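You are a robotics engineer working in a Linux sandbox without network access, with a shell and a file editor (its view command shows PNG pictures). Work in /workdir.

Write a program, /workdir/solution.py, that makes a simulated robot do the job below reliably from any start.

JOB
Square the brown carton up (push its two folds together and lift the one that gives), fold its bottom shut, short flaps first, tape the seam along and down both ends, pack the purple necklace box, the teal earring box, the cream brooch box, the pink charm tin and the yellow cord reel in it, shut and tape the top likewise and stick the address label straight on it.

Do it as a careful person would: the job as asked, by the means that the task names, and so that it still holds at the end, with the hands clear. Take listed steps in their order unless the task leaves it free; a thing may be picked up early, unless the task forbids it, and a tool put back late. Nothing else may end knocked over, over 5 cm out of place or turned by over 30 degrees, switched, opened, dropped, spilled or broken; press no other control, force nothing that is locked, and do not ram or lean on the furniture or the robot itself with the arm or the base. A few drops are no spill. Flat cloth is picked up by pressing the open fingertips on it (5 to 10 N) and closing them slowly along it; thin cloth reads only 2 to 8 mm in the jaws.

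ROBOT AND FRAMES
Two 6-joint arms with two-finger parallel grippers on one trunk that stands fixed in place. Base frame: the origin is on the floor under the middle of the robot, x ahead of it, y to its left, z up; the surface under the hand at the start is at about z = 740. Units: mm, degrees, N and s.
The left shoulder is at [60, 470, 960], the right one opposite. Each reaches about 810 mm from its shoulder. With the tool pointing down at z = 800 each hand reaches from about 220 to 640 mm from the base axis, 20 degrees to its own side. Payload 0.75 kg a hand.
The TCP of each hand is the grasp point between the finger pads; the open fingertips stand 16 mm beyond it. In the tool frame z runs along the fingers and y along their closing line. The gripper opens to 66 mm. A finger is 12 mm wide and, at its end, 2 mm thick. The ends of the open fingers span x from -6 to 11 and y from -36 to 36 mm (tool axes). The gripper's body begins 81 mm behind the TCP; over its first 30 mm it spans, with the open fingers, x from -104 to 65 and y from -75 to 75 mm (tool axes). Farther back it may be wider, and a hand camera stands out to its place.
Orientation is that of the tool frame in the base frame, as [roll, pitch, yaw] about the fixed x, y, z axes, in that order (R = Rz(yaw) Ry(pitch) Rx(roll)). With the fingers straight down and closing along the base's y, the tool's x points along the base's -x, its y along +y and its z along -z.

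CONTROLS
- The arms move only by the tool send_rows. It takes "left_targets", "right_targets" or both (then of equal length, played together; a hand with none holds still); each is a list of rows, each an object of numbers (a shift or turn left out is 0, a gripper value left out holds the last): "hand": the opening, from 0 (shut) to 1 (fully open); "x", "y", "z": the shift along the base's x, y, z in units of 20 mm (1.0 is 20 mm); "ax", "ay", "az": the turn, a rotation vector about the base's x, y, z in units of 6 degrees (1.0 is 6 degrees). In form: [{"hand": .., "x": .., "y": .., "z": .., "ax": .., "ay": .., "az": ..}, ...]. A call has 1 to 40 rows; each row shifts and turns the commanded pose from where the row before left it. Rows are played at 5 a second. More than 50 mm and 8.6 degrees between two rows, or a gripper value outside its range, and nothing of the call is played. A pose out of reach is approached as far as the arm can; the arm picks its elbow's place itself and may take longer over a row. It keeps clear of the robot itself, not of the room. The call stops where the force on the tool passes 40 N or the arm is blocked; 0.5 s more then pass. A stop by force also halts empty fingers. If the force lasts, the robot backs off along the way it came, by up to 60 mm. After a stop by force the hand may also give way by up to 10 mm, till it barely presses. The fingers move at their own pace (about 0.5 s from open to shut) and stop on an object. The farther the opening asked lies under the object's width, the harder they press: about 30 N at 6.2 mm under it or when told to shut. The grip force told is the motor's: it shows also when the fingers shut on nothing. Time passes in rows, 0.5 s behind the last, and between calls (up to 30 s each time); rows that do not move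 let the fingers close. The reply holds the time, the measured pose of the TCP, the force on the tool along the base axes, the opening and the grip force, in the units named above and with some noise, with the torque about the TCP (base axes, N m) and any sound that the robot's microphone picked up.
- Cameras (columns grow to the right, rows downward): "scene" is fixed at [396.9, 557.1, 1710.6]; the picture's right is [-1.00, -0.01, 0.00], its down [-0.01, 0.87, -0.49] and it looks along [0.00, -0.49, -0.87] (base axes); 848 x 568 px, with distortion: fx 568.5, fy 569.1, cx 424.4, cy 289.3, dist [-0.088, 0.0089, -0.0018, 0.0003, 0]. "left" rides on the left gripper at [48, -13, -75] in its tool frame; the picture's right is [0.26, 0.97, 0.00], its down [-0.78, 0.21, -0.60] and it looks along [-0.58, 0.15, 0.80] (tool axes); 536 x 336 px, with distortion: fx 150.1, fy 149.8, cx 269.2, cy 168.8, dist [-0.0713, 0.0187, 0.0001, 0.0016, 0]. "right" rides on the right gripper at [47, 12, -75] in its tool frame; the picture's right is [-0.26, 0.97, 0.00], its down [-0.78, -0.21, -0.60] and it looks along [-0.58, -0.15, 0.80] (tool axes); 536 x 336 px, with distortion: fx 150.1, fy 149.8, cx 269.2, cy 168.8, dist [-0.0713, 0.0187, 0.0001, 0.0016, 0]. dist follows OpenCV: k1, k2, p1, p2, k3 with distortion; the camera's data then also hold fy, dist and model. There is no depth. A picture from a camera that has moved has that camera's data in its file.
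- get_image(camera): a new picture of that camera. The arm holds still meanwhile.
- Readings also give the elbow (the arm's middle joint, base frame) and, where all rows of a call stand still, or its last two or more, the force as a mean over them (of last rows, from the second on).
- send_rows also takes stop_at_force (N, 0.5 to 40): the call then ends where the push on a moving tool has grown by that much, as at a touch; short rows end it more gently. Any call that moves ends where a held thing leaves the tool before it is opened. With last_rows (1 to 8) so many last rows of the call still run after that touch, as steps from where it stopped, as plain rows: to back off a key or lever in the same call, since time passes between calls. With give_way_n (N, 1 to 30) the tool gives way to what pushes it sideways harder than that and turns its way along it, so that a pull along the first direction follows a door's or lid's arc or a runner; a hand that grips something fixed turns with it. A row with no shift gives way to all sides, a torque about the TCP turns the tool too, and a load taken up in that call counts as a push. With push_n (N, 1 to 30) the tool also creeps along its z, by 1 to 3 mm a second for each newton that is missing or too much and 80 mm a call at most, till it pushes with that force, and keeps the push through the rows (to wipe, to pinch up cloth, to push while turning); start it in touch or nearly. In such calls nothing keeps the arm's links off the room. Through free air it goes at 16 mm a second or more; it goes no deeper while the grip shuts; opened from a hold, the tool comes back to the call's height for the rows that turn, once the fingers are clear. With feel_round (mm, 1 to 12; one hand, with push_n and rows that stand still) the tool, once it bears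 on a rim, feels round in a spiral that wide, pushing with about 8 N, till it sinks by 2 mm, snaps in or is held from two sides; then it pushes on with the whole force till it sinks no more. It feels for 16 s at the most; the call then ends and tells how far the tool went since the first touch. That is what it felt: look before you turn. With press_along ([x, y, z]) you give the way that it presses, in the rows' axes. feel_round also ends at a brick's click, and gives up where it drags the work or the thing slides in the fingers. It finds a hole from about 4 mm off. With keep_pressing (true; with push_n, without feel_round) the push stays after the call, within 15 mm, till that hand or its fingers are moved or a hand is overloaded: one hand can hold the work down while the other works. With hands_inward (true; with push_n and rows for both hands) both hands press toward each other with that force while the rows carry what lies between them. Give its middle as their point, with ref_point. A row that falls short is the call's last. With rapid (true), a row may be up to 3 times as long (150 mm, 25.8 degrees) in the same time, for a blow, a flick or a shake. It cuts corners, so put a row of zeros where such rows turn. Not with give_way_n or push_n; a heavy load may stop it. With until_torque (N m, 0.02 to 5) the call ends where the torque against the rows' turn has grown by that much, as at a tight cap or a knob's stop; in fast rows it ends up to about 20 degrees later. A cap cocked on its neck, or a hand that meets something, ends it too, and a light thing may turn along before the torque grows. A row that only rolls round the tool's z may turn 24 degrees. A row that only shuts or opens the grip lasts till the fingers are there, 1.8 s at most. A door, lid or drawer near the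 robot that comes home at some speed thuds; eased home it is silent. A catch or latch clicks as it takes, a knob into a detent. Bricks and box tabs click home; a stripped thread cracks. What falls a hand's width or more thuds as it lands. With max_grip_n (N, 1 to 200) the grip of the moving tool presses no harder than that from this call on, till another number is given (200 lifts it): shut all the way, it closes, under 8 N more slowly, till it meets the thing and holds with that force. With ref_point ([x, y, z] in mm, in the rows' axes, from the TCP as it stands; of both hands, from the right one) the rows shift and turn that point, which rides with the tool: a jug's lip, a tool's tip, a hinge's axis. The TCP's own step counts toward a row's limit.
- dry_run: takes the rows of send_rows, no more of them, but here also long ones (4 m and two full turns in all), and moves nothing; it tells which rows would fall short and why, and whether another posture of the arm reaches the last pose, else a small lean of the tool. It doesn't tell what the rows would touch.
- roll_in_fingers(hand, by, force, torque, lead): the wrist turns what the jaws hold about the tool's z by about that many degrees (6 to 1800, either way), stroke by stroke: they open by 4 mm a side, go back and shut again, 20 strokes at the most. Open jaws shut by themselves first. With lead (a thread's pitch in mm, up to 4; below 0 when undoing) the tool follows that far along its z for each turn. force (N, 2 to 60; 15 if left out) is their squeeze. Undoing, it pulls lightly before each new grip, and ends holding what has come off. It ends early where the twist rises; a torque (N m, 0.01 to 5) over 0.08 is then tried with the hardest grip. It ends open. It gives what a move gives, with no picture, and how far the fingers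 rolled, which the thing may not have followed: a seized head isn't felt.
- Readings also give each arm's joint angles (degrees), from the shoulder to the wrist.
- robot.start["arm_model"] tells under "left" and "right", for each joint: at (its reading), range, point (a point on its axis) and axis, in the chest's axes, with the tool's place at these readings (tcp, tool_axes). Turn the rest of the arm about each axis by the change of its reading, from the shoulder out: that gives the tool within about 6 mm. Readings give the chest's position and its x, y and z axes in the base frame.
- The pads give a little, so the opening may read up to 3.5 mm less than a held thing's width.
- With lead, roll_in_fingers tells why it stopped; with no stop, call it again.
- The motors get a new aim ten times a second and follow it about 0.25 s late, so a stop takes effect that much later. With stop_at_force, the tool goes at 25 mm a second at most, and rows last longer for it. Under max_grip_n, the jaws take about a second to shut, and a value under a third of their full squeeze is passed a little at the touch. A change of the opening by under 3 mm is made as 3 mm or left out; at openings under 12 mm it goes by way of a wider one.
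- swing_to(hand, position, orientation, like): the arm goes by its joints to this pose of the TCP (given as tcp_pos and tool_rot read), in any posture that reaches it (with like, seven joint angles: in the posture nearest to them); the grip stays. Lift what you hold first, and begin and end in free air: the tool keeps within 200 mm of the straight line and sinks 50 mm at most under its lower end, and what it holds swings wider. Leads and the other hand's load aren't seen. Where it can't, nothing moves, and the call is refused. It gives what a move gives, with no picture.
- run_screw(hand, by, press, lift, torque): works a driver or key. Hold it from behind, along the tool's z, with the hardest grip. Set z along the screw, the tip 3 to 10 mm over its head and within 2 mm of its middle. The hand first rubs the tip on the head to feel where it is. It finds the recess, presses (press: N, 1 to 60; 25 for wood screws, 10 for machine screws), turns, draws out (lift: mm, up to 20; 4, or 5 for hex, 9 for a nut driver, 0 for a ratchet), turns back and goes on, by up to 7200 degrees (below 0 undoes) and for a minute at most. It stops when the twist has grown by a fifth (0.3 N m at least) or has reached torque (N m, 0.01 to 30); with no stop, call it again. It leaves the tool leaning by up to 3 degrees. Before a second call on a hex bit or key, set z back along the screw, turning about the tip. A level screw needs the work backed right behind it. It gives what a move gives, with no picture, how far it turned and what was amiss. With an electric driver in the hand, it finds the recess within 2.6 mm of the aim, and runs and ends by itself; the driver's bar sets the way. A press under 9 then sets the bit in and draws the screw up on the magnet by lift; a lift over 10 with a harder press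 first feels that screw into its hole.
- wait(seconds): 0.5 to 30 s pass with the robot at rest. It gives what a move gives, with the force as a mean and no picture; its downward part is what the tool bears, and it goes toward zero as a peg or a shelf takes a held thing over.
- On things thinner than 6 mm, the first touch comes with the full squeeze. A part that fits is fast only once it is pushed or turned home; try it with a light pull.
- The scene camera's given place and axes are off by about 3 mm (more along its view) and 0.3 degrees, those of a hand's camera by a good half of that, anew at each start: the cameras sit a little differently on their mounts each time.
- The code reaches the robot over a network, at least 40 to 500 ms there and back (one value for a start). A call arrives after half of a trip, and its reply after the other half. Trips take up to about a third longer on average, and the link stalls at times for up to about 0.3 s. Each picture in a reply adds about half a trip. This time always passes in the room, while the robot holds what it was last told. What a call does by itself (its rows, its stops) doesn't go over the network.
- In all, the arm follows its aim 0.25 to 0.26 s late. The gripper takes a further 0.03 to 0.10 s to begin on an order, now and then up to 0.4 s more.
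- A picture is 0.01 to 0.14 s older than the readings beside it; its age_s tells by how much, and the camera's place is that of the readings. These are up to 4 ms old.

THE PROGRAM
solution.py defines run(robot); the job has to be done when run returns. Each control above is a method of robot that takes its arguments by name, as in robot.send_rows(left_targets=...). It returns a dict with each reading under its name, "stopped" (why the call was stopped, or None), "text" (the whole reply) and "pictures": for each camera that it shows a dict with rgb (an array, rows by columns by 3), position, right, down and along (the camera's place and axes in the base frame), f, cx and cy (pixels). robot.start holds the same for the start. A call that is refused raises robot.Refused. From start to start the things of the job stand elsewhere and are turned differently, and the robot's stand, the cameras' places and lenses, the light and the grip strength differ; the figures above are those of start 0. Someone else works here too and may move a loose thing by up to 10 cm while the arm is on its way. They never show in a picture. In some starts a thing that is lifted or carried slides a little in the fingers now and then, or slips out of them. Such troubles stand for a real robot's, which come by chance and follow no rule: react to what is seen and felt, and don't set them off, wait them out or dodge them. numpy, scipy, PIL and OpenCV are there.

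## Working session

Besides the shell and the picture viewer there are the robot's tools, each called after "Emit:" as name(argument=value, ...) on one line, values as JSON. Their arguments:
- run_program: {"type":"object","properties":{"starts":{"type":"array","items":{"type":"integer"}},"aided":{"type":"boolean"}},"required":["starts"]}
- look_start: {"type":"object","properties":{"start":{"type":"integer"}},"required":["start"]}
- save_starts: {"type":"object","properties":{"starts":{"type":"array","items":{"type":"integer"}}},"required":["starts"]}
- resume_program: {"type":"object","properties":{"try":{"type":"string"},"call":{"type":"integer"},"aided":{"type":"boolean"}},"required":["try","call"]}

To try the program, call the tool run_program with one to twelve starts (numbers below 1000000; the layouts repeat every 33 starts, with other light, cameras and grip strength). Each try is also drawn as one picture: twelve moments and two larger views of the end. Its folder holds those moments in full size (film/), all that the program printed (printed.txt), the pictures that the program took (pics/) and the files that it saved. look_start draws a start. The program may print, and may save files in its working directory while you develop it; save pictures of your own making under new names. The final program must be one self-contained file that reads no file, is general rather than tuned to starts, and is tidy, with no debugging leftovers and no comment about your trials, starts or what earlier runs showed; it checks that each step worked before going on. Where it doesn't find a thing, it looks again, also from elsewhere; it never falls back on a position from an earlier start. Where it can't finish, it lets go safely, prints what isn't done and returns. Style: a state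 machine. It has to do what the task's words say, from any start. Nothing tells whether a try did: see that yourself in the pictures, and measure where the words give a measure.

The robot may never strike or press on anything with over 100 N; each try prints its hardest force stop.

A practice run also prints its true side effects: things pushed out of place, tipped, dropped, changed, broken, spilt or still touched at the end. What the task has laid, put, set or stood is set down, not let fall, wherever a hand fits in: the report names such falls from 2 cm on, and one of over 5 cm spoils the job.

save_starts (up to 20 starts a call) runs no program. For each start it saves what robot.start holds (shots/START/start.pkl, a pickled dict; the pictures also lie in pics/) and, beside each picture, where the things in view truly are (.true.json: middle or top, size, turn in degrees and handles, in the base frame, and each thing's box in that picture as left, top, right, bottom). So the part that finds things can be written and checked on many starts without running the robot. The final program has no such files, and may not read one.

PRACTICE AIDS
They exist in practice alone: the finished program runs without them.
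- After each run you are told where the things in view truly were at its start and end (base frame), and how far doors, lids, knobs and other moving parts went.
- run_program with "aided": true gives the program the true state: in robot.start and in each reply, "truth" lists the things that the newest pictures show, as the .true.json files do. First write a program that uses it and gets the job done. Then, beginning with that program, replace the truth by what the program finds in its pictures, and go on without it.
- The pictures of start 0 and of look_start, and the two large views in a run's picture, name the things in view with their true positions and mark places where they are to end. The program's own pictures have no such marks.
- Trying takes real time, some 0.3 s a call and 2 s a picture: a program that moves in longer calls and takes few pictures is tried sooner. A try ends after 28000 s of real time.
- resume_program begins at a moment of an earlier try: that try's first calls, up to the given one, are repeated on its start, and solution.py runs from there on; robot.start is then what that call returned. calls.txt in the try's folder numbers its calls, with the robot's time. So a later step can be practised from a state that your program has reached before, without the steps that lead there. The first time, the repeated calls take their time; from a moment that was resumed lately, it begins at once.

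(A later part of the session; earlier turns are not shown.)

```bash
cd /workdir; cat src/eyes.py
```

```text
from edges import *

# ---------------------------------------------------------------- finding things

# A tint is how the logarithm of a colour differs from the table's: in brightness, in red less green, and in green less blue.
TINTING = np.array([[1 / 3, 1, 0], [1 / 3, -1, 1], [1 / 3, 0, -1]])
RED, WHITE, BROWN, DARK = (-0.55, 0.7, -0.14), (0.23, -0.12, -0.19), (-0.24, 0.06, 0.06), (-0.78, -0.13, -0.25)
TOPS = ((-0.41, 0.2, -0.49), (-0.34, -0.69, -0.23), WHITE, WHITE, DARK)
TIN_LID = block((-19, 19), (-19, 19), (17.5, 18), drum=True)
MARKS = {name: [(TIN_LID if name == "charm tin" else SHAPES[name][0], tint)] for name, tint in zip(GOODS, TOPS)}
MARKS.update(carton=[(Box(np.eye(4), (LENGTH + WIDTH, HEIGHT + 2 * FLAP, 8)), BROWN)],
             gun=[(SHAPES["gun"][0], RED), (SHAPES["gun"][3], RED)],
             label=[(SHAPES["label"][0], WHITE), (block((60, 82), (-55, 55), (-1, 0)), DARK)],
             board=[(SHAPES["board"][0], (-0.27, -0.09, -0.24))])
OUTLINES = dict(SHAPES, gun=SHAPES["gun"][:4], board=[Box(np.eye(4), (180, 290, 11))], easel=SHAPES["easel"][:1])
OUTLINES["charm tin"] = SHAPES["charm tin"] + [TIN_LID]
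HEIGHTS = dict(carton=6.0, gun=29.0, label=75.0, board=5.5)       # of the middles of things above the table
GOES_WITH = {"label": ("feeder",), "table": ("side wall", "odds and ends")}
CELL = 4.0
SHADE = 0.6                      # a thing may be in shadow, so looking darker counts for less
GLARE = math.log(254 + 12)       # the brightest that a picture can show
EVERYWHERE = vec(180, -730), vec(820, 600)


def likeness(views, P, tint, others=()):
    """How like a tint the pictures show some points to be, from 0 to 1, and how well they show them past some boxes."""
    total, weights = np.zeros(P.shape[:-1]), np.full(P.shape[:-1], 0.01)
    for view in views:
        uv, way = view.project(P), view.T[:3, 3] - P
        colour = np.minimum(view.table + np.linalg.solve(TINTING.T, tint), GLARE)
        off = (view.sample(view.log, uv) - colour) @ TINTING / (vec(0.13, 0.05, 0.05) + 0.25 * np.abs(tint))
        off[..., 0] = np.maximum(off[..., 0], off[..., 0] * SHADE)
        far = np.linalg.norm(way, axis=-1)
        weight = view.sees(uv) * np.minimum(view.f[0] / far, 0.7) * (np.maximum(way[..., 2], 0) / far) ** 2
        for box in others:
            weight *= ~box.hides(view.T[:3, 3], P)
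        total, weights = total + weight * np.exp(-0.5 * (off * off).sum(-1)), weights + weight
    return total / weights, weights


def stencil(box, turn):
    """Weights that add up a map inside the footprint of a turned box, less what lies just round it."""
    size = math.ceil((np.linalg.norm(box.T[:2, 3]) + np.linalg.norm(box.half[:2]) + 14) / CELL)
    steps = np.arange(-size, size + 1) * CELL
    P = np.dstack([*np.meshgrid(steps, steps), np.zeros((len(steps),) * 2)]) @ rot(Z, turn) + Z * box.T[2, 3]
    distance = box.distance(P)
    inside, ring = distance < 0, (distance > 2) & (distance < 14)
    return inside / inside.sum() - 0.7 * ring / ring.sum()


def spot(views, name, height, area, taken, last=()):
    """The few poses at which the colours of a thing are best seen in an area, each with its score; where it was last has a lead."""
    xs, ys = (np.arange(a, b, CELL) for a, b in zip(*area))
    P = np.dstack([*np.meshgrid(xs, ys), np.zeros((len(ys), len(xs)))])
    marks = MARKS[name]
    turns = range(0, 360 if len(marks) > 1 else 1 if marks[0][0].drum else 180, 10)
    scores = 0
    for box, tint in marks:
        like = likeness(views, P + Z * (height + box.T[2, 3] + box.half[2]), tint)[0]
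        for other in taken:
            like[other.distance(P + Z * other.T[2, 3]) < 0] = 0
        scores = scores + np.array([cv2.filter2D(like, -1, stencil(box, turn), borderType=cv2.BORDER_CONSTANT) for turn in turns]) / len(marks)
    out = [(T.copy(), 1.4 * scores[:, np.linalg.norm(P[..., :2] - T[:2, 3], axis=-1) < 6].max(initial=0.1)) for T in last]
    least = max(0.12, scores.max() / 2)
    for _ in range(3):
        k, row, column = np.unravel_index(scores.argmax(), scores.shape)
        if scores.max() > least:
            out.append((pose(P[row, column] + Z * height, rot(Z, turns[k])), scores.max()))
        scores[:, np.linalg.norm(P - P[row, column], axis=-1) < marks[0][0].half[0] + 15] = 0
    return out


def flat_carton(T):
    """The flat carton on a footprint; the end toward the robot is to be its bottom."""
    along = T[:3, 0] * np.sign(T[1, 0])
    return Carton(pose(T[:3, 3], np.column_stack([along, Z, np.cross(along, Z)])))


def outline(name, T):
    return flat_carton(T).boxes() if name == "carton" else [part.moved(T) for part in OUTLINES[name]]


def stance(carton, x):
    """The carton slid over the table, and then perhaps with its corners and its upper flaps bent."""
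    out = carton.copy(slid(carton.T, x), carton.corner + sum(x[3:4]))
    for wall, by in zip(WALLS, x[4:]):
        out.flaps[upper(carton), wall] += by
    return out.settled()


def read_flaps(views, carton, others, folded):
    """The standing carton with each upper flap at the angle that the pictures bear out best; only folded ones can lean in."""
    end = upper(carton)
    for wall in LONG + LONG[:1] + SHORT:
        if wall in SHORT and max(carton.flaps[end, over] for over in LONG) > 25:
            break
        k, expected = 4 + list(carton.flaps).index((end, wall)), carton.flaps[end, wall]
        rest = carton.boxes()
        flap, scores = rest.pop(k), {}
        rest = [Box(box.T, 2 * box.half + 14) for box in rest]
        for angle in range(5 * round(min(expected, 0) / 5) - 15, 16 if (end, wall) not in folded else 91 if wall in LONG else 116, 5):
            box = Box(carton.flap(end, wall, angle) @ pose(Z * FLAP / 2), 2 * flap.half)
            gains = Edges(views, lambda _: [box], np.zeros(0), rest + others, 12).gains(1.5)
            scores[angle] = (gains - 0.1).sum() - 0.04 * min(abs(angle - expected), 40)
        carton.flaps[end, wall] = max(scores, key=scores.get)
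    return carton


class Eyes:
    """Takes the pictures, and keeps the room's things where the pictures show them."""

    def __init__(self, hands):
        self.hands, self.arm, self.room, self.things = hands, hands.arm, hands.room, hands.room.things
        self.seats = unpack(0 * ERROR_SPREAD)[1]
        self.tables = {}

    def look(self, *cameras):
        if set(cameras) & set(SIDE):
            self.hands.call("wait", seconds=0.5)
        return [self.toned(self.take(camera)) for camera in cameras]

    def take(self, camera):
        return View(camera, self.hands.call("get_image", camera=camera)["pictures"][camera], self.arm, self.seats[camera])

    def toned(self, view):
        """Notes in a picture what colour the table has in it, or would have if the picture were not overexposed."""
        P = np.stack(np.meshgrid(np.arange(250, 800, 12.0), np.arange(-660, 520, 12.0), TABLE), -1).reshape(-1, 3)
        for box in self.room.boxes(("table", "unknown")):
            P = P[~box.hides(view.T[:3, 3], P + Z)]
        uv = view.project(P)
        colours = view.sample(view.log, uv)[view.sees(uv)]
        if len(colours) > 150:
            self.tables[view.camera] = tone = np.median(colours[colours.mean(1) >= np.median(colours.mean(1))], 0)
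            for k, warmer in ((1, 0.23), (0, 0.16)):
                if tone[k] > GLARE - 0.02:
                    tone[k] = max(tone[k], tone[k + 1] + warmer)
        view.table = self.tables.get(view.camera, np.log(vec(210, 170, 120)))
        return view

    def others(self, *names):
        """What may hide some things."""
        held = [box for arm in self.arm.values() if arm.load and arm.load.name not in names for box in arm.load.boxes(arm.at @ arm.hold)]
        return self.room.boxes(("table", "platform", "odds", "side wall") + names) + held

    def around(self, name, margin):
        P = np.vstack([box.frame(100) for box in self.things[name].boxes()])[:, :2]
        return P.min(0) - margin, P.max(0) + margin

    def find(self, name, views, area=EVERYWHERE, least=0.025):
        """Looks for a thing in an area by its colours, and lays its edges on those in the pictures. Tells whether it is there."""
        others = self.others(name, *GOES_WITH.get(name, ()))
        height = TABLE + (HEIGHTS[name] if name in HEIGHTS else SHAPES[name][0].half[2] + 2 * HEIGHTS["board"])
        top, found, last = least, None, [self.things[name].T] if name in self.things and name != "carton" else []
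        for T, colour in spot(views, name, height, area, [box for box in others if name in GOODS and box.name != "board"], last):
            if name in GOODS and self.room.ground(SHAPES[name][0].moved(T)) == TABLE:
                T[2, 3] = TABLE + SHAPES[name][0].half[2]
            seen = fit(views, lambda x: outline(name, slid(T, x)), (12, 12, 10), others, 10 if name in GOODS else 14)
            if colour * seen.share > top:
                top, found = colour * seen.share, slid(T, seen.x)
        self.note("find", name, found, top)
        if found is not None:
            self.put(name, found)
        return found is not None

    def put(self, name, T):
        if name == "carton":
            self.things[name] = flat_carton(T)
            return
        for part in (name, *GOES_WITH.get(name, ())):
            self.things.setdefault(part, Thing(part, T)).T = T

    def survey(self, views):
        """Learns the robot's errors and the places of the things from many pictures. Gives the things that it does not find."""
        offsets, self.seats = unpack(calibrate(views))
        for side, arm in self.arm.items():
            arm.offsets, arm.stand = offsets[side], np.eye(4)
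        views = [self.toned(view) for view in views]
        starts = [pose((700, y, TABLE), rot(Z, turn)) for y in (-120, 0, 120) for turn in (-15, 0, 15)]
        seen, T = max(((fit(views, lambda x: outline("easel", slid(T, x)), (60, 70, 10), (), 30, 4), T) for T in starts), key=lambda pair: pair[0].score)
        self.note("easel", slid(T, seen.x)[:2, 3], heading(slid(T, seen.x)[:3, 0]), seen.share)
        self.put("easel", slid(T, seen.x))
        T = pose((250, -75, TABLE))
        seen = fit(views, lambda x: outline("table", slid(T, x)), (90, 100, 2), self.others(), 30, 4)
        self.note("table", slid(T, seen.x)[:2, 3], heading(slid(T, seen.x)[:3, 0]), seen.share)
        self.put("table", slid(T, seen.x))
        missing = ["table"] * int(seen.share < 0.1) + [name for name in ("gun", "label", "carton", "board") if not self.find(name, views)]
        missing = missing or [name for name in GOODS if not (self.find(name, views, self.around("board", 0)) or self.find(name, views))]
        if not missing:
            self.level(views)
        return missing

    def level(self, views):
        """Finds how high the robot truly stands, and how it leans, from the heights of the things on the table."""
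        names = GOODS + ("gun", "label", "carton")
        poses = [self.things[name].T for name in names]
        poses[-1] = pose(poses[-1][:3, 3], rot(Z, heading(poses[-1][:3, 0])))

        def stand(x):
            return pose((400, 0, TABLE + x[0]), from_rotvec((x[1], x[2], 0))) @ pose((-400, 0, -TABLE))

        def moved(x):
            return [slid(T, by) for T, by in zip(poses, x[3:].reshape(-1, 3))]

        x = np.zeros(3 + 3 * len(names))
        for _ in range(2):
            x = polish(views, lambda x: [box for name, T in zip(names, moved(x)) for box in outline(name, T)], x,
                       np.diag(np.r_[0.1, 10, 10, np.full(3 * len(names), 0.05)]), self.things["feeder"].boxes(), 12,
                       lambda x: [stand(x) @ view.T for view in views])
        self.note("stand", x[:3])
        for name, T in zip(names, moved(x)):
            self.put(name, T)
        for arm in self.arm.values():
            arm.stand = stand(x)

    def thing(self, name, *cameras):
        """Looks for a thing round about where it was, and with both hands' cameras also everywhere else. Tells whether it is found."""
        views = self.look(*cameras)
        return self.find(name, views, self.around(name, 130), 0.035) or set(cameras) > set(SIDE) and self.find(name, views, least=0.05)

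    def nearest(self, views, guesses, reach):
        """The one of some guesses at the carton that fits the pictures best when it is slid by up to reach."""
        others = self.others("carton")
        starts = [guess.copy(shifted(guess.T, (x, y, 0))) for guess in guesses
                  for x, y in itertools.product(range(-reach, reach + 1, 40), repeat=2) if math.hypot(x, y) <= reach + 10]
        fits = [fit(views, lambda x: stance(start, x).boxes(), (25, 25, 12), others, 18) for start in starts]
        return max(((seen, stance(start, seen.x)) for seen, start in zip(fits, starts)), key=lambda pair: pair[0].score)[1]

    def carton(self, views, guesses, folded=None):
        """The carton as some pictures show it, None if they don't; told which flaps have been folded, it measures the upper ones."""
        others, top, found = self.others("carton"), 0.12, None
        for reach in (0, 120):
            carton, spread = self.nearest(views, guesses, reach), (5, 5, 2, 10)
            if folded is not None and carton.stands():
                carton, spread = read_flaps(views, carton, others, folded), spread + (6, 6, 6, 6)
            seen = fit(views, lambda x: stance(carton, x).boxes(), spread, others, 12, 0 if carton.stands() else 1)
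            if seen.share > top * (1.15 if found else 1):
                top, found = seen.share, stance(carton, seen.x)
            if top > (0.22 if carton.stands() else 0.19) and gap(found.T, guesses[0].T)[0] < 14:
                break
        self.note("carton", found, top, reach)
        return found

    def held(self, side):
        """Measures how a thing sits in a hand, where it may swing or slide. Tells whether it is seen there."""
        arm = self.arm[side]
        views, name, was = self.look("scene", side), arm.load.name, arm.at @ arm.hold
        others = self.others(name) + arm.load.boxes(was)[len(OUTLINES[name]):]
        pivot = pose(arm.at[:3, 3], was[:3, :3])
        if name == "gun":
            starts = [(0, 1), (0, 2)]
        else:
            starts = [(along, 1) for along in (0, 20, -20, 40, -40, 60, -60) if abs(along) < SHAPES[name][0].half[0]]
        top, found = 0.17 if name == "gun" else 0.08, None
        for along, wide in starts:
            def placed(x):
                return pivot @ nudge(x) @ inv(pivot) @ shifted(was, level(arm.at[:3, 0]) * along)

            seen = fit(views, lambda x: outline(name, placed(x)), wide * vec(8, 4, 5, 6, 8, 12), others, 6, 6)
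            score = seen.share if name == "gun" else (seen.share + 0.1) * self.coloured(views, name, placed(seen.x)) * (1.2 if along == 0 else 1)
            if score > top:
                top, found = score, placed(seen.x)
            if name == "gun" and top > 0.2:
                break
        self.note("held", name, found, top)
        if found is not None:
            arm.hold = inv(arm.at) @ found
        return found is not None

    def hanging(self, views, T, droop):
        """The pose of the label's pinched end, which may have turned and slid from this one; None if no label is seen there."""
        top, found = 0.05, None
        for turn in (0, 20, -20, 40, -40):
            def placed(x, bent=True):
                return T @ pose(PINCH + (x[0], x[1], 0), rot(Z, turn + x[2]) @ rot(Y, (droop + x[3]) * bent)) @ pose(-PINCH)

            seen = fit(views, lambda x: outline("label", placed(x)), (16, 24, 12, 8), (), 8, 5)
            score = (seen.share + 0.1) * self.coloured(views, "label", placed(seen.x))
            if score > top:
                top, found = score, placed(seen.x, False)
        self.note("hanging", found is not None and np.r_[apply(inv(T) @ found, PINCH)[:2] - PINCH[:2], heading((inv(T) @ found)[:3, 0])], top)
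        return found

    def coloured(self, views, name, T):
        """How much of the top of a thing at a pose has its colour, as far as the pictures show it."""
        box, tint = MARKS[name][0]
        steps = np.linspace(-0.7, 0.7, 9)
        P = apply(T @ box.T, np.array([(x, y, 1) for x in steps for y in steps]) * box.half)
        like, weights = likeness(views, P + Z, tint, self.others(name))
        return like @ weights / weights.sum()

    def label_on(self, views, T):
        """The pose of the label if it lies flat near a pose, else None."""
        seen = fit(views, lambda x: outline("label", slid(T, x)), (30, 25, 15), (), 10, 4)
        self.note("label", slid(T, seen.x), seen.share)
        return slid(T, seen.x) if seen.share > 0.15 and self.coloured(views, "label", slid(T, seen.x)) > 0.25 else None

    def tape_on(self, views, carton):
        """Whether a strip of another colour than the card runs all along the carton's seam."""
        P = apply(seam_frame(carton), np.stack(np.meshgrid(np.linspace(-95, 95, 11), (-45, -10, 10, 45), 0), -1)[:, :, 0])
        contrasts = []
        for view in views:
            uv = view.project(P)
            tints = view.sample(view.log, uv) @ TINTING
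            contrasts.append(np.linalg.norm(tints[[1, 2]] - tints[[0, 3]], axis=-1).min(0) * view.sees(uv).all(0))
        self.note("tape", np.max(contrasts, 0) * 10)
        return np.mean(np.max(contrasts, 0) > 0.12) > 0.8
```

```bash
cd /workdir; sed -n 1,520p src/job.py
```

```text
from eyes import *

# ---------------------------------------------------------------- the job

PARK = {side: watching(side, (370, 0, 830), 380) for side in SIDE}
GAZES = (((330, 260, 1000), 50, -60, -120), ((255, 235, 1000), 30, 0, 60), ((370, 380, 1040), 38, 0, 0), ((420, 400, 950), 0, 0, 180),
         ((500, 280, 920), 45, -60, -120), ((300, 90, 1040), 32, 0, 0), ((510, 110, 910), 30, -90, 60), ((250, -30, 910), 50, 0, 0),
         ((250, 110, 910), 30, 90, 60), ((300, 60, 1000), 10, 0, 150))
WORK, SEAM = vec(356, -64), -31.0
FOLDING, PACKING = vec(350, -15), vec(360, 20)
SHUT = 84.0                      # short flaps that stand at less would jam the long ones
FLOOR = TABLE + 8
SLOTS = dict(zip(GOODS, ((28, 0, 0), (-29, 32, 0), (-29, -32, 0), (0, 28, 32), (0, -28, 30))))       # along, across, up
SLACK = 20.0                     # how much wider than the folds the fingertips come down
OPENING = ((15, 14, 23, 0), (25, 9, 23, 0), (35, 5, 26, 1), (45, 2, 30, 2), (60, 0, 37, 4), (80, 0, 44, 7),
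           (100, 0, 47, 9))                                                                             # corner, squeeze, lean, lift
LANDING = ((112, None, 48, 48), (124, None, 48, 48), (136, None, 48, 48), (124, 36, 48, 48), (114, 28, 45, 46),
           (106, 20, 41, 44), (100, 12, 37, 42), (96, 6, 35, 42), (92, 2.5, 35, 42))                   # corner, roll, leans
GUN_GRIP = by_handle(-38, 40)
RIM = LENGTH / 2 + CARD + ROLLER_RADIUS          # from the carton's middle to the roller's on an end wall
FAR_SLANT, NEAR_SLANT = 205.0, 124.0
TAIL = 50.0                      # how far the roller goes down the near wall
HOLDING = -Z * 20                # the push that keeps the flaps shut and the carton in its place
UNKNOWN = [block((180, 800), (-750, 600), (600, 835)), block((-500, 1000), (-900, -620), (600, 1800)),
           block((0, 400), (-330, 250), (-100, 0), pose((665, 0, TABLE), rot(Y, -50)))]     # where things may stand before they are seen
MOST_TRIES = 6
PIN, DABS = ((33, 55), (33, 22), (33, 0)), (47, 28, 9, -9, -28, -47)      # along the label, and above it
WITHDRAWAL = (-20, 0, 3), (-45, 0, 10), (-55, 0, 40)                     # how the hand that has laid the label leaves it
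TAPE_TRIES = ((0, 0), (0, 4), (14, 2), (-14, 2))         # how far off the seam, and how much harder


class Job:
    """The state machine. Each state does one step and names the next; check looks at the carton and finds what it needs."""

    def __init__(self, hands, eyes):
        self.hands, self.eyes, self.room, self.arm = hands, eyes, hands.room, hands.arm
        self.things = self.room.things
        self.state, self.stage = "survey", None
        self.tries, self.chosen = collections.Counter(), collections.Counter()
        self.guesses = []                # how else the carton may lie, if the last step went wrong
        self.unseen = 0                  # how often in a row it was looked for in vain
        self.folded = set()              # the flaps that the hands have begun to bend in
        self.stuck = set()               # the ends whose flaps some tape holds down
        self.taped, self.doubted, self.packed = [], [], []
        self.homes = {}                  # where things were taken from
        self.astray = np.eye(4)          # from where the gun lies to its own place
        self.aside = 0.0                 # how far off the seam the gun is led
        self.packing = PACKING
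        self.stowing = self.pinched = self.label_place = None
        self.labelled = False

    def step(self):
        self.stage = self.state, len(self.taped), len(self.packed)
        self.tries[self.stage] += 1
        most = MOST_TRIES * (6 if self.state in ("check", "recover", "make_room") else 1)
        try:
            self.state = "give_up" if self.tries[self.stage] > most else getattr(self, self.state)()
        except (Trouble, ArithmeticError, LookupError, TypeError, ValueError) as trouble:
            if not isinstance(trouble, Trouble): self.note("Error", __import__("traceback").format_exc()[-600:])
            print(f"{self.state}: {trouble}")
            self.state = {"give_up": "finish", "finish": None, "survey": "survey"}.get(self.state, "recover")

    def tried(self, state):
        """How often a state has been entered since the job last got further."""
        return self.tries[state, len(self.taped), len(self.packed)]

    def check(self):
        """Looks at the carton and names the step that it needs next."""
        views = self.watch()
        carton = self.carton
        if not views:
            self.unseen += 1
            return "recover" if self.unseen < 3 else "give_up"
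        self.guesses, self.unseen = [], 0
        if not carton.stands():
            return "stand_upright" if self.taped else "stand_up" if carton.corner > 55 else "make_room"
        end = upper(carton)
        if self.packed and carton.flaps[TOP, "left"] < 20: self.note("in", [round(self.eyes.coloured(views, n, self.things[n].T), 2) for n in self.packed[-1:]])
        if end in self.taped and end not in self.doubted and self.label_place is None and not self.eyes.tape_on(views, carton):
            self.taped.remove(end)
            self.doubted.append(end)
        if end in self.taped:
            if end == BOTTOM:
                return "flip"
            if sum(gap(self.astray, np.eye(4))) > 42 and self.tried("shift_gun") < 2:
                return "shift_gun"
            if self.label_place is not None:
                self.label_place = self.eyes.label_on(views, self.label_place)
            return "fetch_label" if self.label_place is None else "finish" if self.labelled else "smooth_label"
        short, long = (sorted(carton.flaps[end, wall] for wall in pair) for pair in (SHORT, LONG))
        off, askew = gap(carton.T, self.station())
        if long[1] >= 25:
            cramped = off > 30 or self.room_to_tape() < 3 - 3 * self.tried("line_up")
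            return "fold_long" if long[0] < 25 else "line_up" if cramped and self.tried("line_up") < 4 else "fetch_gun"
        if (off > 25 or askew > 8) and self.tried("drag") < 3 and (end == BOTTOM or short[0] < 25):
            return "drag"
        if end == TOP and len(self.packed) < len(GOODS):
            return "spread" if long[1] > -45 and self.tried("spread") < 2 else "take_goods"
        return "fold_short" if short[0] < (SHUT if self.tried("fold_short") < 4 else 45) else "fold_long"

    def station(self):
        """The pose at which the standing carton is best worked on, as its flaps stand."""
        carton, end = self.carton, upper(self.carton)
        short, long = ([carton.flaps[end, wall] for wall in pair] for pair in (SHORT, LONG))
        if max(long) >= 25 or end == BOTTOM and min(short) >= SHUT:
            place, seam = WORK, SEAM
        else:
            place, seam = (self.packing, SEAM) if end == TOP else (FOLDING, 90)
        return pose((*place, carton.T[2, 3]), rot(Z, wrap(seam - heading(carton.T[:3, 0]), 180)) @ carton.T[:3, :3])

    def recover(self):
        """Stops pressing, lets go of the carton, draws both hands back and goes on with what they still hold."""
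        hands = self.hands
        for side, arm in self.arm.items():
            if arm.load and arm.jaws < 12:
                arm.load, arm.weight = None, 0.0
            if not arm.load and arm.squeeze > 5 and not (side == "right" and self.pinched is not None):
                hands.grip(**{side: min(arm.jaws + 25, OPEN)}, max_grip_n=200)
        hands.move(push={side: 0 * Z for side in SIDE}, least=3)
        for side, arm in self.arm.items():
            for _ in range(2):
                ways = [shifted(arm.goal, way * 35) for way in (unit(Z - arm.goal[:3, 2] + 1e-6), Z, -arm.goal[:3, 2], Y * SIDE[side])]
                way, room = best(ways, lambda T: self.rate({side: [T]}), 5)
                if room > -100:
                    hands.move(**{side: way}, step=8)
        self.see()
        if self.arm["left"].load:
            return "stow_goods" if self.stowing and self.tries[self.stage] % 3 and gap(self.carton.T, self.station())[0] < 30 else "shift_goods"
        return "return_gun" if self.arm["right"].load else "check" if self.pinched is None else "lay_label"

    def give_up(self):
        """Puts back what the hands hold."""
        if self.arm["right"].load:
            self.return_gun()
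        if self.arm["left"].load:
            self.set_down(self.homes[self.arm["left"].load.name])
        return "finish"

    def finish(self):
        """Says what is not done, and leaves the hands open and clear."""
        undone = ["taping the bottom"] * (BOTTOM not in self.taped) + [f"packing the {name}" for name in GOODS if name not in self.packed]
        undone += ["taping the top"] * (TOP not in self.taped) + ["sticking the label on"] * (not self.labelled)
        print("Not done: " + ", ".join(undone) + "." if undone else "The carton is packed, taped and labelled.")
        self.hands.travel(**PARK, jaws={side: OPEN for side in SIDE if not self.arm[side].load})
        return None

    @property
    def carton(self):
        return self.things["carton"]

    def expect(self, T=None, corner=None, **flaps):
        """Notes what has become of the carton."""
        self.guesses += [self.carton] * (T is not None)
        self.things["carton"] = carton = self.carton.copy(T, corner)
        carton.flaps.update({(upper(carton), wall): angle for wall, angle in flaps.items()})

    def goals(self, *sides):
        return {side: self.arm[side].goal for side in sides or SIDE}

    def rate(self, ways, but=(), opening=None):
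        return self.room.rate(ways, but, opening)

    def choose(self, choices, rate, enough):
        """The first choice that leaves enough room, or else most; one that this step has tried before counts for less."""
        k = best(range(len(choices)), lambda k: min(rate(choices[k]), enough) - 5 * self.chosen[self.stage, k], enough)[0]
        self.note("chose", k, rate(choices[k]))
        self.chosen[self.stage, k] += 1
        return choices[k]

    def see(self):
        """Looks at the carton from where the hands are. Gives the pictures if they show it."""
        views = self.eyes.look("scene", *SIDE)
        carton = self.eyes.carton(views, [self.carton] + self.guesses, None if upper(self.carton) in self.stuck else self.folded)
        if carton:
            self.things["carton"] = carton
        return carton and views

    def watch(self):
        """Both hands stand back and look at the carton, from elsewhere if they don't see it."""
        middle = self.carton.T[:3, 3] * [1, 1, 0] + Z * min(self.carton.T[2, 3] + 30, 860)
        for target in (middle, vec(400, -20, 840), vec(460, -20, 800)):
            poses = {side: watching(side, target) for side in SIDE}
            if self.rate(together([poses])) > 0:
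                self.hands.travel(**poses, jaws={side: 0 for side in SIDE})
                if views := self.see():
                    return views
        print("The carton is not where it was.")
        return not self.taped and self.eyes.find("carton", self.eyes.look("scene", *SIDE)) and self.see()

    def approach(self, poses, opening):
        self.hands.travel(**poses, jaws={side: opening for side in poses})
        self.still_standing()

    def still_standing(self):
        """Makes sure, just before the hands close in, that the carton is where it was seen."""
        carton = self.eyes.carton(self.eyes.look("scene", *SIDE), [self.carton]) or self.carton
        off, askew = gap(carton.T, self.carton.T)
        if off > 12 or askew > 5:
            self.things["carton"] = carton
            raise Trouble("the carton has been moved")
        return carton

    def sight(self, side, name, hover):
        """Looks at a thing from close by, again if it is not where it was, and with both hands from afar if it is gone."""
        thing = self.things[name]
        for _ in range(3):
            before = thing.T
            if self.rate({side: [T := hover(thing)]}) > -10:
                self.hands.travel(**{side: T}, jaws={side: OPEN})
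                if self.eyes.thing(name, "scene", side):
                    if np.linalg.norm(before[:3, 3] - thing.T[:3, 3]) < 20:
                        return thing
                    continue
            self.hands.travel(**{side: gaze(side, *GAZES[0]), other(side): PARK[other(side)]}, jaws={side: 0})
            self.eyes.thing(name, "scene", *SIDE)
        raise Trouble(f"the {name} is not to be found")

    def still_there(self, side, thing):
        """Makes sure, just before a hand closes in, that a thing lies where it was seen."""
        before = thing.T
        seen = self.eyes.thing(thing.name, "scene", side) or self.tries[self.stage] > 2
        if not seen or np.linalg.norm(before[:3, 3] - thing.T[:3, 3]) > 7:
            raise Trouble(f"the {thing.name} has been moved")
        thing.T = before

    def still_holding(self, side):
        if self.arm[side].jaws < 12:
            raise Trouble(f"the {self.arm[side].load.name} has slipped out")

    def seize(self, width, *sides, **options):
        """Shuts the jaws, and makes sure that they hold something of a width."""
        self.hands.grip(**{side: 0 for side in sides}, **options)
        if not all(max(width - 6, 1) < self.arm[side].jaws < width + 4 for side in sides):
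            raise Trouble("the jaws have missed, and read " + " and ".join(f"{self.arm[side].jaws:.0f} mm" for side in sides))

    def overlook(self, side, thing):
        """A pose from which a hand sees a thing from close by."""
        p = thing.T[:3, 3]
        ways = [(rot(Z, turn) @ level(shoulder(side) - p), lean) for lean in (10, 25, 40) for turn in (0, 90 * SIDE[side], -90 * SIDE[side])]
        poses = [place(Z * 150, p, aim(leaning(way, lean), x=-way * sign)) for way, lean in ways for sign in (1, -1)]
        return best(poses, lambda T: self.rate({side: [T]}, (), OPEN), 15)[0]

    def survey(self):
        """Both hands look at the table from many poses, to learn where they truly are and where the things lie."""
        views, again = [], self.tries[self.stage] - 1
        self.things.clear()
        self.things["unknown"] = Thing("unknown", np.eye(4), UNKNOWN)
        for k in range(len(GAZES)):
            poses = {side: shifted(gaze(side, *GAZES[k - late]), Z * 12 * again) for side, late in zip(SIDE, (0, len(GAZES) // 2))}
            self.hands.travel(**poses, jaws={side: 0 for side in SIDE})
            views += self.eyes.look(*SIDE, *["scene"] * (k in (2, 7)))
        del self.things["unknown"]
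        if missing := self.eyes.survey(views):
            raise Trouble("not found: " + ", ".join(missing))
        return "check"

    # ------------------------------------------------------------ squaring up

    def room_at_folds(self, carton):
        """How much room the hands have to get under the folds of the lying carton."""
        poses = hooks(carton, (23, 23), SLACK, {side: p[2] - 2 for side, p in folds(carton).items()})
< truncated lines 262-263 >
...ses]), ("table", "carton"), OPEN))

    def make_room(self):
        """Slides the flat carton to where both folds can be got at, unless they can be where it lies."""
        carton, room = self.carton, self.room_at_folds(self.carton)
        if room >= 3 or carton.corner > 12 or self.tries[self.stage] > 3 + 2 * self.tried("square"):
            return "square"
        middle, yaw = carton.T[:3, 3], heading(carton.T[:3, 0])
        places = [shifted(turn_about(middle, Z, turn - yaw) @ carton.T, vec(x, y, middle[2]) - middle)
                  for x in range(380, 520, 20) for y in range(-110, 50, 10) for turn in range(60, 121, 10)]
        places.sort(key=lambda T: np.dot(gap(carton.T, T), (1, 3)))

        def rate(T):
            moved = carton.copy(T)
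            space = self.room.space(moved.boxes(), ("carton",))
            return space - 100 if space < 8 else self.room_at_folds(moved)

        goal, most = best(places, rate, 9)
        self.note("room", room, most, goal[:2, 3], heading(goal[:3, 0]))
        if most < room + 3:
            return "square"
        self.slide(goal, middle * [1, 1, 0] + Z * (TABLE + 10), level(carton.T[:3, 0]) * 110, 40)
        return "check"

    def slide(self, goal, middle, apart, above):
        """Both hands press on the carton, to either side of its middle, and slide it over the table."""
        hands = self.hands
        moves = [blend(self.carton.T, goal, s) @ inv(self.carton.T) for s in np.linspace(0, 1, 6)]

        def ways(choice):
            out = {}
            for side, (lean, roll) in zip(SIDE, choice):
                way = apart * SIDE[side]
                T = fingertips(middle + way, aim(leaning(way, lean), x=-way) @ rot(Z, roll))
                out[side] = [shifted(T, Z * above)] + [M @ T for M in moves]
            return out

        stances = [(lean, roll) for lean in (7, 15, 23) for roll in (0, 90, -90)] + [(33, 0), (43, 0), (53, 0)]
        left, right = ([stance for stance in stances if self.rate({side: ways((stance, stance))[side]}, ("carton", "table"), 20) > 6] or stances[-3:]
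                       for side in SIDE)
        poses = ways(best([(a, b) for a in left for b in right], lambda choice: self.rate(ways(choice), ("carton", "table"), 20), 8)[0])
        self.note("slide", self.rate(poses, ("carton", "table"), 20))
        self.approach(ends(poses, 0), 20)
        self.expect(goal)
        hands.move(**ends(poses, 1), step=8, rest=0)
        hands.move(push={side: -Z * 14 for side in SIDE}, least=3)
        hands.move(**{side: way[2:] for side, way in poses.items()}, step=8, turn=3)
        last = ends(poses, -1)
        hands.move(**{side: shifted(T, np.clip((T - self.arm[side].at)[:3, 3], -12, 12) * [1, 1, 0]) for side, T in last.items()}, step=4)
        hands.move(**lifted(last, 12), push={side: 0 * Z for side in SIDE}, step=4, rest=0)
        hands.move(**lifted(last, above), step=12)

    def square(self):
        """Pushes the two folds together, lifts them as they give, bends the tube past square and lays it down."""
        hands, flat = self.hands, self.carton
        along, thuds = level(flat.T[:3, 0]), hands.heard["thud"]
        inward = {side: -along * SIDE[side] for side in SIDE}

        def edges():
            return {side: apply(self.arm[side].at, EDGE) for side in SIDE}

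        def squeeze(force):
            return {side: inward[side] * force for side in SIDE}

        def hooked(tube):
            apart, wanted = (np.linalg.norm(both["left"] - both["right"]) for both in (edges(), folds(tube)))
            if apart < wanted - 18 or hands.heard["thud"] > thuds:
                raise Trouble("a hand has slipped off its fold")

        ajar = flat.corner > 8
        rise = {"left": 0.0, "right": WIDTH * sind(flat.corner) * ajar}
        start = hooks(flat, (23, 23), SLACK, {side: TABLE + rise[side] for side in SIDE})
        self.approach(lifted(start, 50), OPEN)
        hands.free(**lifted(start, 18), step=12)
        hands.touch(-Z, 20, **lifted({"left": start["left"]} if ajar else start, 8))
        table = {side: edges()["left" if ajar else side][2] for side in SIDE}
        if max(table.values()) > TABLE + 9:
            raise Trouble("a hand has come down on something")
        height = table["right"] + max(2.5, rise["right"] - 3)
        hands.move(right=hooks(flat, (23, 23), SLACK, {side: height for side in SIDE})["right"], step=4)
        for _ in range(4):
            off = 0.6 * (height - edges()["right"][2])
            hands.move(right=shifted(self.arm["right"].goal, inward["right"] * SLACK / 5 + Z * off), step=3, rest=2)
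            self.note(edges(), [round(np.linalg.norm(arm.force)) for arm in self.arm.values()])
        hands.move(push=squeeze(5 if ajar else 12), least=4)
        self.note(edges(), [round(np.linalg.norm(arm.force)) for arm in self.arm.values()])
        toward = -level(flat.T[:3, 2])
        for force in () if ajar else (16, 20, 24):
            hands.move(left=shifted(self.arm["left"].goal, toward * 3), right=shifted(self.arm["right"].goal, toward * 3 + Z * 5),
                       push=squeeze(force), least=4)
        self.note("pinched", table, edges(), [round(np.linalg.norm(arm.force)) for arm in self.arm.values()])
        hooked(flat)
        self.guesses += [lying(apply(flat.T, (-LENGTH / 2 + WIDTH * cosd(flat.corner) / 2, 0, 0)), along, corner, 0) for corner in (2, 20, 40)]
        floor = np.mean(list(table.values())) - 1.5
        middle = sum(edges().values()) / 2

        def raised(corner, lift=0.0):
            tube = lying(Z * (floor + lift), along, corner, even_roll(corner))
            return tube.copy(shifted(tube.T, (middle - tube.T[:3, 3]) * [1, 1, 0]))

        for corner, force, lean, lift in [step for step in OPENING if step[0] > flat.corner]:
            hands.move(**hooks(raised(corner, lift), (lean, lean), -5), push=squeeze(force), step=6, turn=3, rest=0)
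            hooked(raised(corner))

        def landing(crease):
            tubes = [lying(vec(*crease, floor + 6 * (corner > 110)), Y, corner, roll or even_roll(corner)) for corner, roll, *_ in LANDING]
            return tubes, [hooks(tube, step[2:], -5) for tube, step in zip(tubes, LANDING)]

        def rate(crease):
            tubes, poses = landing(crease)
            away = {side: shifted(T, Y * SIDE[side] * 20) for side, T in poses[-1].items()}
            return min(self.room.space(tubes[-1].boxes(), ("carton",)) - 10, self.rate(together(poses[2::3] + [away]), ("table", "carton"), OPEN))

        crease, _ = best([(x, y) for y in range(-140, -250, -15) for x in (470, 490, 450)], rate, 10)
        tubes, poses = landing(crease)
        here, there = raised(100, 9), lying(vec(*crease, floor + 9), Y, 100, even_roll(100))
        carry = [hooks(here.copy(blend(here.T, there.T, s)), (47, 47), -5) for s in np.linspace(0, 1, 6)]
        self.guesses += [lying(vec(*crease, TABLE + CARD), Y, corner, 0) for corner in (20, 45, 65, 120)]
        self.things["carton"] = lying(vec(*crease, TABLE + CARD), Y, 85, 0)
        hands.move(**together(carry), step=6, turn=3, rest=0)
        hooked(there)
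        hands.move(**together(poses[:3]), step=6, turn=3, rest=15)
        hooked(tubes[2])
        hands.move(**together(poses[3:]), step=6, turn=3)
        hands.move(left=shifted(self.arm["left"].goal, Y * 20), step=4)
        hands.move(left=shifted(self.arm["left"].goal, Z * 80), right=shifted(self.arm["right"].goal, -Y * 45), step=6)
        return "check"

    def upend(self, end, among, goals, staggers):
        """Takes the lying carton by two flaps at the end that faces the robot, and stands it with that end up."""
        hands, carton = self.hands, self.carton
        walls = {side: carton.facing(Y * SIDE[side], among) for side in SIDE}
        up = max((sign * axis for axis in np.eye(3)[:2] for sign in (1, -1)), key=lambda axis: carton.T[2, :3] @ axis)

        def grips(carton, pitch, stagger, depth=18):
            way = carton.T[:3, :3] @ up
            flaps = {side: carton.flap(end, wall, 0) for side, wall in walls.items()}
            return {side: pose(apply(F, Z * (FLAP - depth)) + way * stagger * SIDE[side], aim(-F[:3, 2] * cosd(pitch) - way * sind(pitch), x=-way))
                    for side, F in flaps.items()}

        def plan(goal, pitch, stagger):
            path = tumble(carton.copy(corner=90), goal)
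            grip, R = grips(carton, pitch, stagger), aim(-Z, x=-goal[:3, :3] @ up)
            leave = [{side: pose(T[:3, 3], R) for side, T in grips(path[-1], 0, stagger, depth).items()} for depth in (10, -30)]
            return [{side: backed(T, 45) for side, T in grip.items()}, grip], [grips(step, pitch, stagger) for step in path], leave

        def rate(choice):
            space = self.room.space(carton.copy(choice[0]).boxes(), ("carton",))
            return space - 100 if space < 10 else self.rate(together(sum(plan(*choice), [])), ("carton",), 40)

        choice = self.choose([(goal, pitch, stagger) for goal in goals for stagger in staggers for pitch in (30, 26, 34, 22)], rate, 12)
        (near, grip), way, leave = plan(*choice)
        self.approach(near, 40)
        hands.free(**grip, step=10)
        self.seize(CARD, *SIDE)
        self.expect(choice[0], 90)
        hands.move(**together(way[:-1]), step=12, turn=4, rest=0)
        hands.move(**way[-1], step=4)
        hands.grip(left=30, right=30)
        hands.move(**together(leave), step=10, turn=5)

    def stand_up(self):
        self.upend(BOTTOM, SHORT, [standing(FOLDING, 90, BOTTOM)], [0])
        return "check"

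    # ------------------------------------------------------------ folding

    def fold(self, choices, singly, jointly, force, but):
        """Bends two facing flaps in: one by one, with the other hand bracing the carton, and then both on together."""
        hands, carton = self.hands, self.carton
        end = upper(carton)

        def at(choice, angle, out=0.0, up=0.0):
            poses = {}
            for side, (wall, leans, aside, x) in choice.items():
                outward = carton.wall(wall)[:3, 1]
                R = aim(rot(outward, aside) @ leaning(outward, np.interp(angle, *leans)), x=x)
                radius = np.interp(angle, (0, 25, 45, 90, 165), (44, 46, 52, 48, 40))
                T = on_flap(carton, wall, angle, radius, R) if angle >= 0 else shifted(on_flap(carton, wall, angle, FLAP, R), -Z * (FLAP - radius))
                poses[side] = shifted(T, outward * out + Z * up)
            return poses

        def bend(sides, start, stop, force, **options):
            poses = together([at(choice, angle) for angle in np.linspace(start, stop, 2 + round(abs(stop - start)) // 12)])
            hands.move(**{side: poses[side] for side in sides}, **options,
                       push={side: -carton.flap(end, choice[side][0], stop)[:3, 1] * force for side in sides})

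        def rate(choice):
            poses = [at(choice, first, 28, 55), at(choice, first, 20)] + [at(choice, angle) for angle in np.linspace(first, jointly or singly, 6)]
            return min(self.rate(together(poses), but, 0), self.rate(together([at(choice, 0, 12, -50)]), but, 0))

        first = min(0, *(carton.flaps[end, wall] for wall, *_ in choices[0].values()))
        choice = self.choose(choices, rate, 5 if jointly else 8)
        self.approach(at(choice, first, 28, 55), 0)
        hands.free(**at(choice, first, 20), step=12)
        self.folded |= {(end, wall) for wall, *_ in choice.values()}
        if first < -10:
            bend(SIDE, first, -10, 1, step=8, rest=0)
        for side in SIDE:
            brace = other(side)
            hands.move(**{side: at(choice, 0, 12)[side], brace: at(choice, 0, 12, -50)[brace]}, step=12, rest=0)
            hands.move(**{side: at(choice, 0)[side], brace: at(choice, 0, 1, -50)[brace]}, step=6, rest=0)
            bend([side], 0, 35, force / 2, step=6, rest=0)
            bend([side], 35, singly, force, step=8, rest=5 if jointly else 15 if first > -10 else 35)
            bend([side], singly, 20, 0, step=14, rest=0)
            hands.move(**{side: at(choice, 0, 12)[side], brace: at(choice, 0, 12, -50)[brace]}, step=12, rest=0)
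        if jointly:
            hands.move(**at(choice, 0, 12), step=12, rest=0)
            bend(SIDE, 20, 90, force / 2, step=8, rest=0)
            bend(SIDE, 90, jointly, force, step=8, rest=30)
            bend(SIDE, jointly, 50, 0, step=12, rest=0)
        hands.move(**at(choice, 0, 20, 50))

    def fold_short(self):
        """Bends both short flaps far in, so that they come to rest shut."""
        carton = self.carton
        walls = {side: carton.facing(vec(-0.5, 1, 0) * SIDE[side], SHORT) for side in SIDE}
        crease = np.cross(Z, carton.wall(walls["left"])[:3, 1])
        crease *= np.sign(crease @ -X)
        leans = (90, 140, 175), (15, 0, -6)
        self.fold([{"left": (walls["left"], leans, left, crease * a), "right": (walls["right"], leans, right, crease * b)}
                   for right in (4, -4, 15, -15, 25, -25) for left in (4, -4) for a in (1, -1) for b in (1, -1)],
                  88, 165, 3, SHORT + GOODS)
        self.expect(**{wall: 90.0 for wall in SHORT})
        return "check"

    def drag(self):
        """Takes the open carton by a flap that stands upright, and drags it to where it is worked on next."""
        hands, carton = self.hands, self.carton
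        end, goal = upper(carton), self.station()

        def way(choice):
            _, wall, lean = choice
            F = carton.flap(end, wall)
            crease = np.cross(Z, level(F[:3, 1]))
            grip = pose(apply(F, Z * (FLAP - 15)), aim(leaning(crease, lean), x=-crease))
            poses = [blend(shifted(carton.T, Z), shifted(goal, Z), s) @ inv(carton.T) @ grip for s in np.linspace(0, 1, 10)]
            return [shifted(grip, Z * 50), grip] + poses + [shifted(poses[-1], Z * 45)]

        walls = sorted((wall for wall in WALLS if abs(carton.flaps[end, wall]) < 25), key=lambda wall: carton.wall(wall)[0, 3])
        if not walls:
            raise Trouble("the carton has no flap to be taken by")
        choice = self.choose([(side, wall, lean) for wall in walls for side in ("right", "left") for lean in (0, -10, -20, 10, 20)],
                             lambda choice: self.rate({choice[0]: way(choice)}, ("carton",) + GOODS, 40), 10)
        side, poses = choice[0], way(choice)
        self.approach({side: poses[0]}, 40)
        hands.free(**{side: poses[1]}, step=10)
        self.seize(CARD, side)
        self.guesses += [carton.copy(blend(carton.T, goal, s)) for s in (0.33, 0.67)]
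        self.expect(goal)
        hands.move(**{side: poses[2:-1]}, step=10, turn=4)
        hands.grip(**{side: 40})
        hands.move(**{side: poses[-1]})
        return "check"

    def fold_long(self):
        """Folds both long flaps down on the short ones; they spring half open again."""
        carton = self.carton
```

```bash
cd /workdir; head -60 runs/118_start70/log.txt | cut -c1-220; cat exp/w1.py; cat exp/j1.py
```

```text
    [43] easel 728.7,-111.0 0.73 0.22
    [43] table 295.2,-126.5 0.31 0.28
    [43] weak necklace box 0.025
    [43] weak earring box 0.025
    [43] weak brooch box 0.025
    [43] weak brooch box 0.060
    [43] weak charm tin 0.025
    [43] weak charm tin 0.033
    [43] weak cord reel 0.062
    [43] stand -1.0,0.4,-0.3
grip [22.8, 23.1]
G 0.7,4.8,-0.2 errors 0,5 -0,-11 0,7 167,-136 -404,-958 1,0 -0,-1 -0,0
    [48] c=479,-81,747 yaw=90 th=2 fl=0,0,0,0 off=1/0 0.22 
[49] t=130 make_room
    [49] room -20.9 6.1 380.0,-90.0 100.0
    [49] slide 8.2
    [65] c=387,-90,746 yaw=100 th=2 fl=0,0,0,0 off=7/0 0.23 
[66] t=158 make_room
[67] t=159 square
square: a hand has come down on something
[80] t=175 recover
    [89] c=387,-89,746 yaw=100 th=2 fl=0,0,0,0 off=1/0 0.28 
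    [94] c=386,-90,746 yaw=100 th=2 fl=0,0,0,0 off=1/0 0.23 ERR -2,-3,-0 0 th -0 fl 0,0,0,0
[95] t=194 make_room
[96] t=194 square
    [109] {l:354.1,100.0,748.5 r:422.1,-279.8,746.7} [17, 4]
    [110] {l:354.1,100.0,748.4 r:420.4,-275.2,745.3} [17, 7]
    [111] {l:354.1,100.0,748.4 r:418.0,-271.7,743.5} [17, 12]
    [112] {l:354.1,100.0,748.4 r:419.1,-267.5,744.1} [17, 5]
    [113] {l:353.7,97.9,748.1 r:417.5,-262.3,745.1} [18, 9]
    [116] pinched {l:748.5 r:742.7} {l:341.3,84.8,754.1 r:400.1,-251.4,761.2} [14, 14]
square: a hand has slipped off its fold
[117] t=224 recover
    [126] c=368,-60,746 yaw=95 th=2 fl=0,0,0,0 off=36/5 0.26+ 
    [131] c=366,-61,746 yaw=94 th=2 fl=0,0,0,0 off=2/1 0.21 
[132] t=247 make_room
[133] t=248 square
square: a hand has come down on something
[146] t=264 recover
    [155] c=368,-60,746 yaw=95 th=2 fl=0,0,0,0 off=2/1 0.31 
    [160] c=366,-62,745 yaw=94 th=1 fl=0,0,0,0 off=3/1 0.21 ERR -2,-4,-1 0 th -1 fl 0,0,0,0
[161] t=282 make_room
[162] t=284 square
square: a hand has come down on something
[174] t=297 recover
    [183] c=368,-60,746 yaw=95 th=2 fl=0,0,0,0 off=2/0 0.32 
    [188] c=366,-61,746 yaw=94 th=2 fl=0,0,0,0 off=2/1 0.21 
[189] t=316 make_room
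[190] t=317 square
square: a hand has come down on something
[202] t=331 recover
    [211] c=368,-61,746 yaw=94 th=2 fl=0,0,0,0 off=2/0 0.32 
    [216] c=366,-62,746 yaw=94 th=2 fl=0,0,0,0 off=2/1 0.22 
[217] t=350 make_room
[218] t=351 square
square: a hand has come down on something
[229] t=364 recover
    [238] c=368,-63,746 yaw=94 th=2 fl=0,0,0,0 off=2/0 0.32 
    [243] c=366,-65,745 yaw=93 th=1 fl=0,0,0,0 off=3/1 0.21 ERR -2,-4,-1 0 th -1 fl 0,0,0,0
[244] t=383 make_room
from vt import *
for run in sys.argv[1:]:
    th=pickle.load(open(f'/workdir/runs/{run}/things.pkl','rb')); L=json.load(open(f'/workdir/runs/{run}/layout.json')); T=true_things(L)
    print(run,' '.join(f"{n[:5]} {fm(th[n].T[:2,3]-T[n].T[:2,3])}" for n in ('board',)+GOODS if n in T and n in th), 'board',fm(th['board'].T[:2,3]))
from vt import *
import eyes; from eyes import *
class H:
    def __init__(s,arm): s.arm=arm; s.room=Room(arm)
for run in sys.argv[1:]:
    run='091_start'+run; V=views(run,'*survey',cal=False); e,S=pickle.load(open(f'/workdir/runs/{run}/cal1.pkl','rb'))
    for v,T in zip(V,seated(V,e)): v.T=T
    eyes.calibrate=lambda V:(e,S)
    E=Eyes(H(V[0].d['arm'])); log=[]; E.note=lambda *a: log.append(' '.join('%.2f'%x if isinstance(x,float) else fm(x,'%.1f' if a[0]=='stand' else '%.0f') if isinstance(x,np.ndarray) else x[:5] for x in a))
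    t0=time.time(); m=E.survey(V); print(run,m,'%.0fs'%(time.time()-t0),' | '.join(log))
    truth=json.load(open(f'/workdir/runs/{run}/layout.json')); th=true_things(truth); th['carton']=carton_true(truth); G=pickle.load(open(f'/workdir/runs/{run}/ref.pkl','rb'))[2]
    W=E.arm['left'].stand@G
    print('   err',' '.join(f'{n[:4]}:{fm((W@t.T)[:3,3]-E.things[n].T[:3,3])},{wrap(heading((W@t.T)[:3,0])-heading(E.things[n].T[:3,0]),180 if n in GOODS+("board",) else 360)*(n[-3:] not in ("tin","eel")):.0f}' for n,t in th.items() if n in E.things and n!='feeder'))
```

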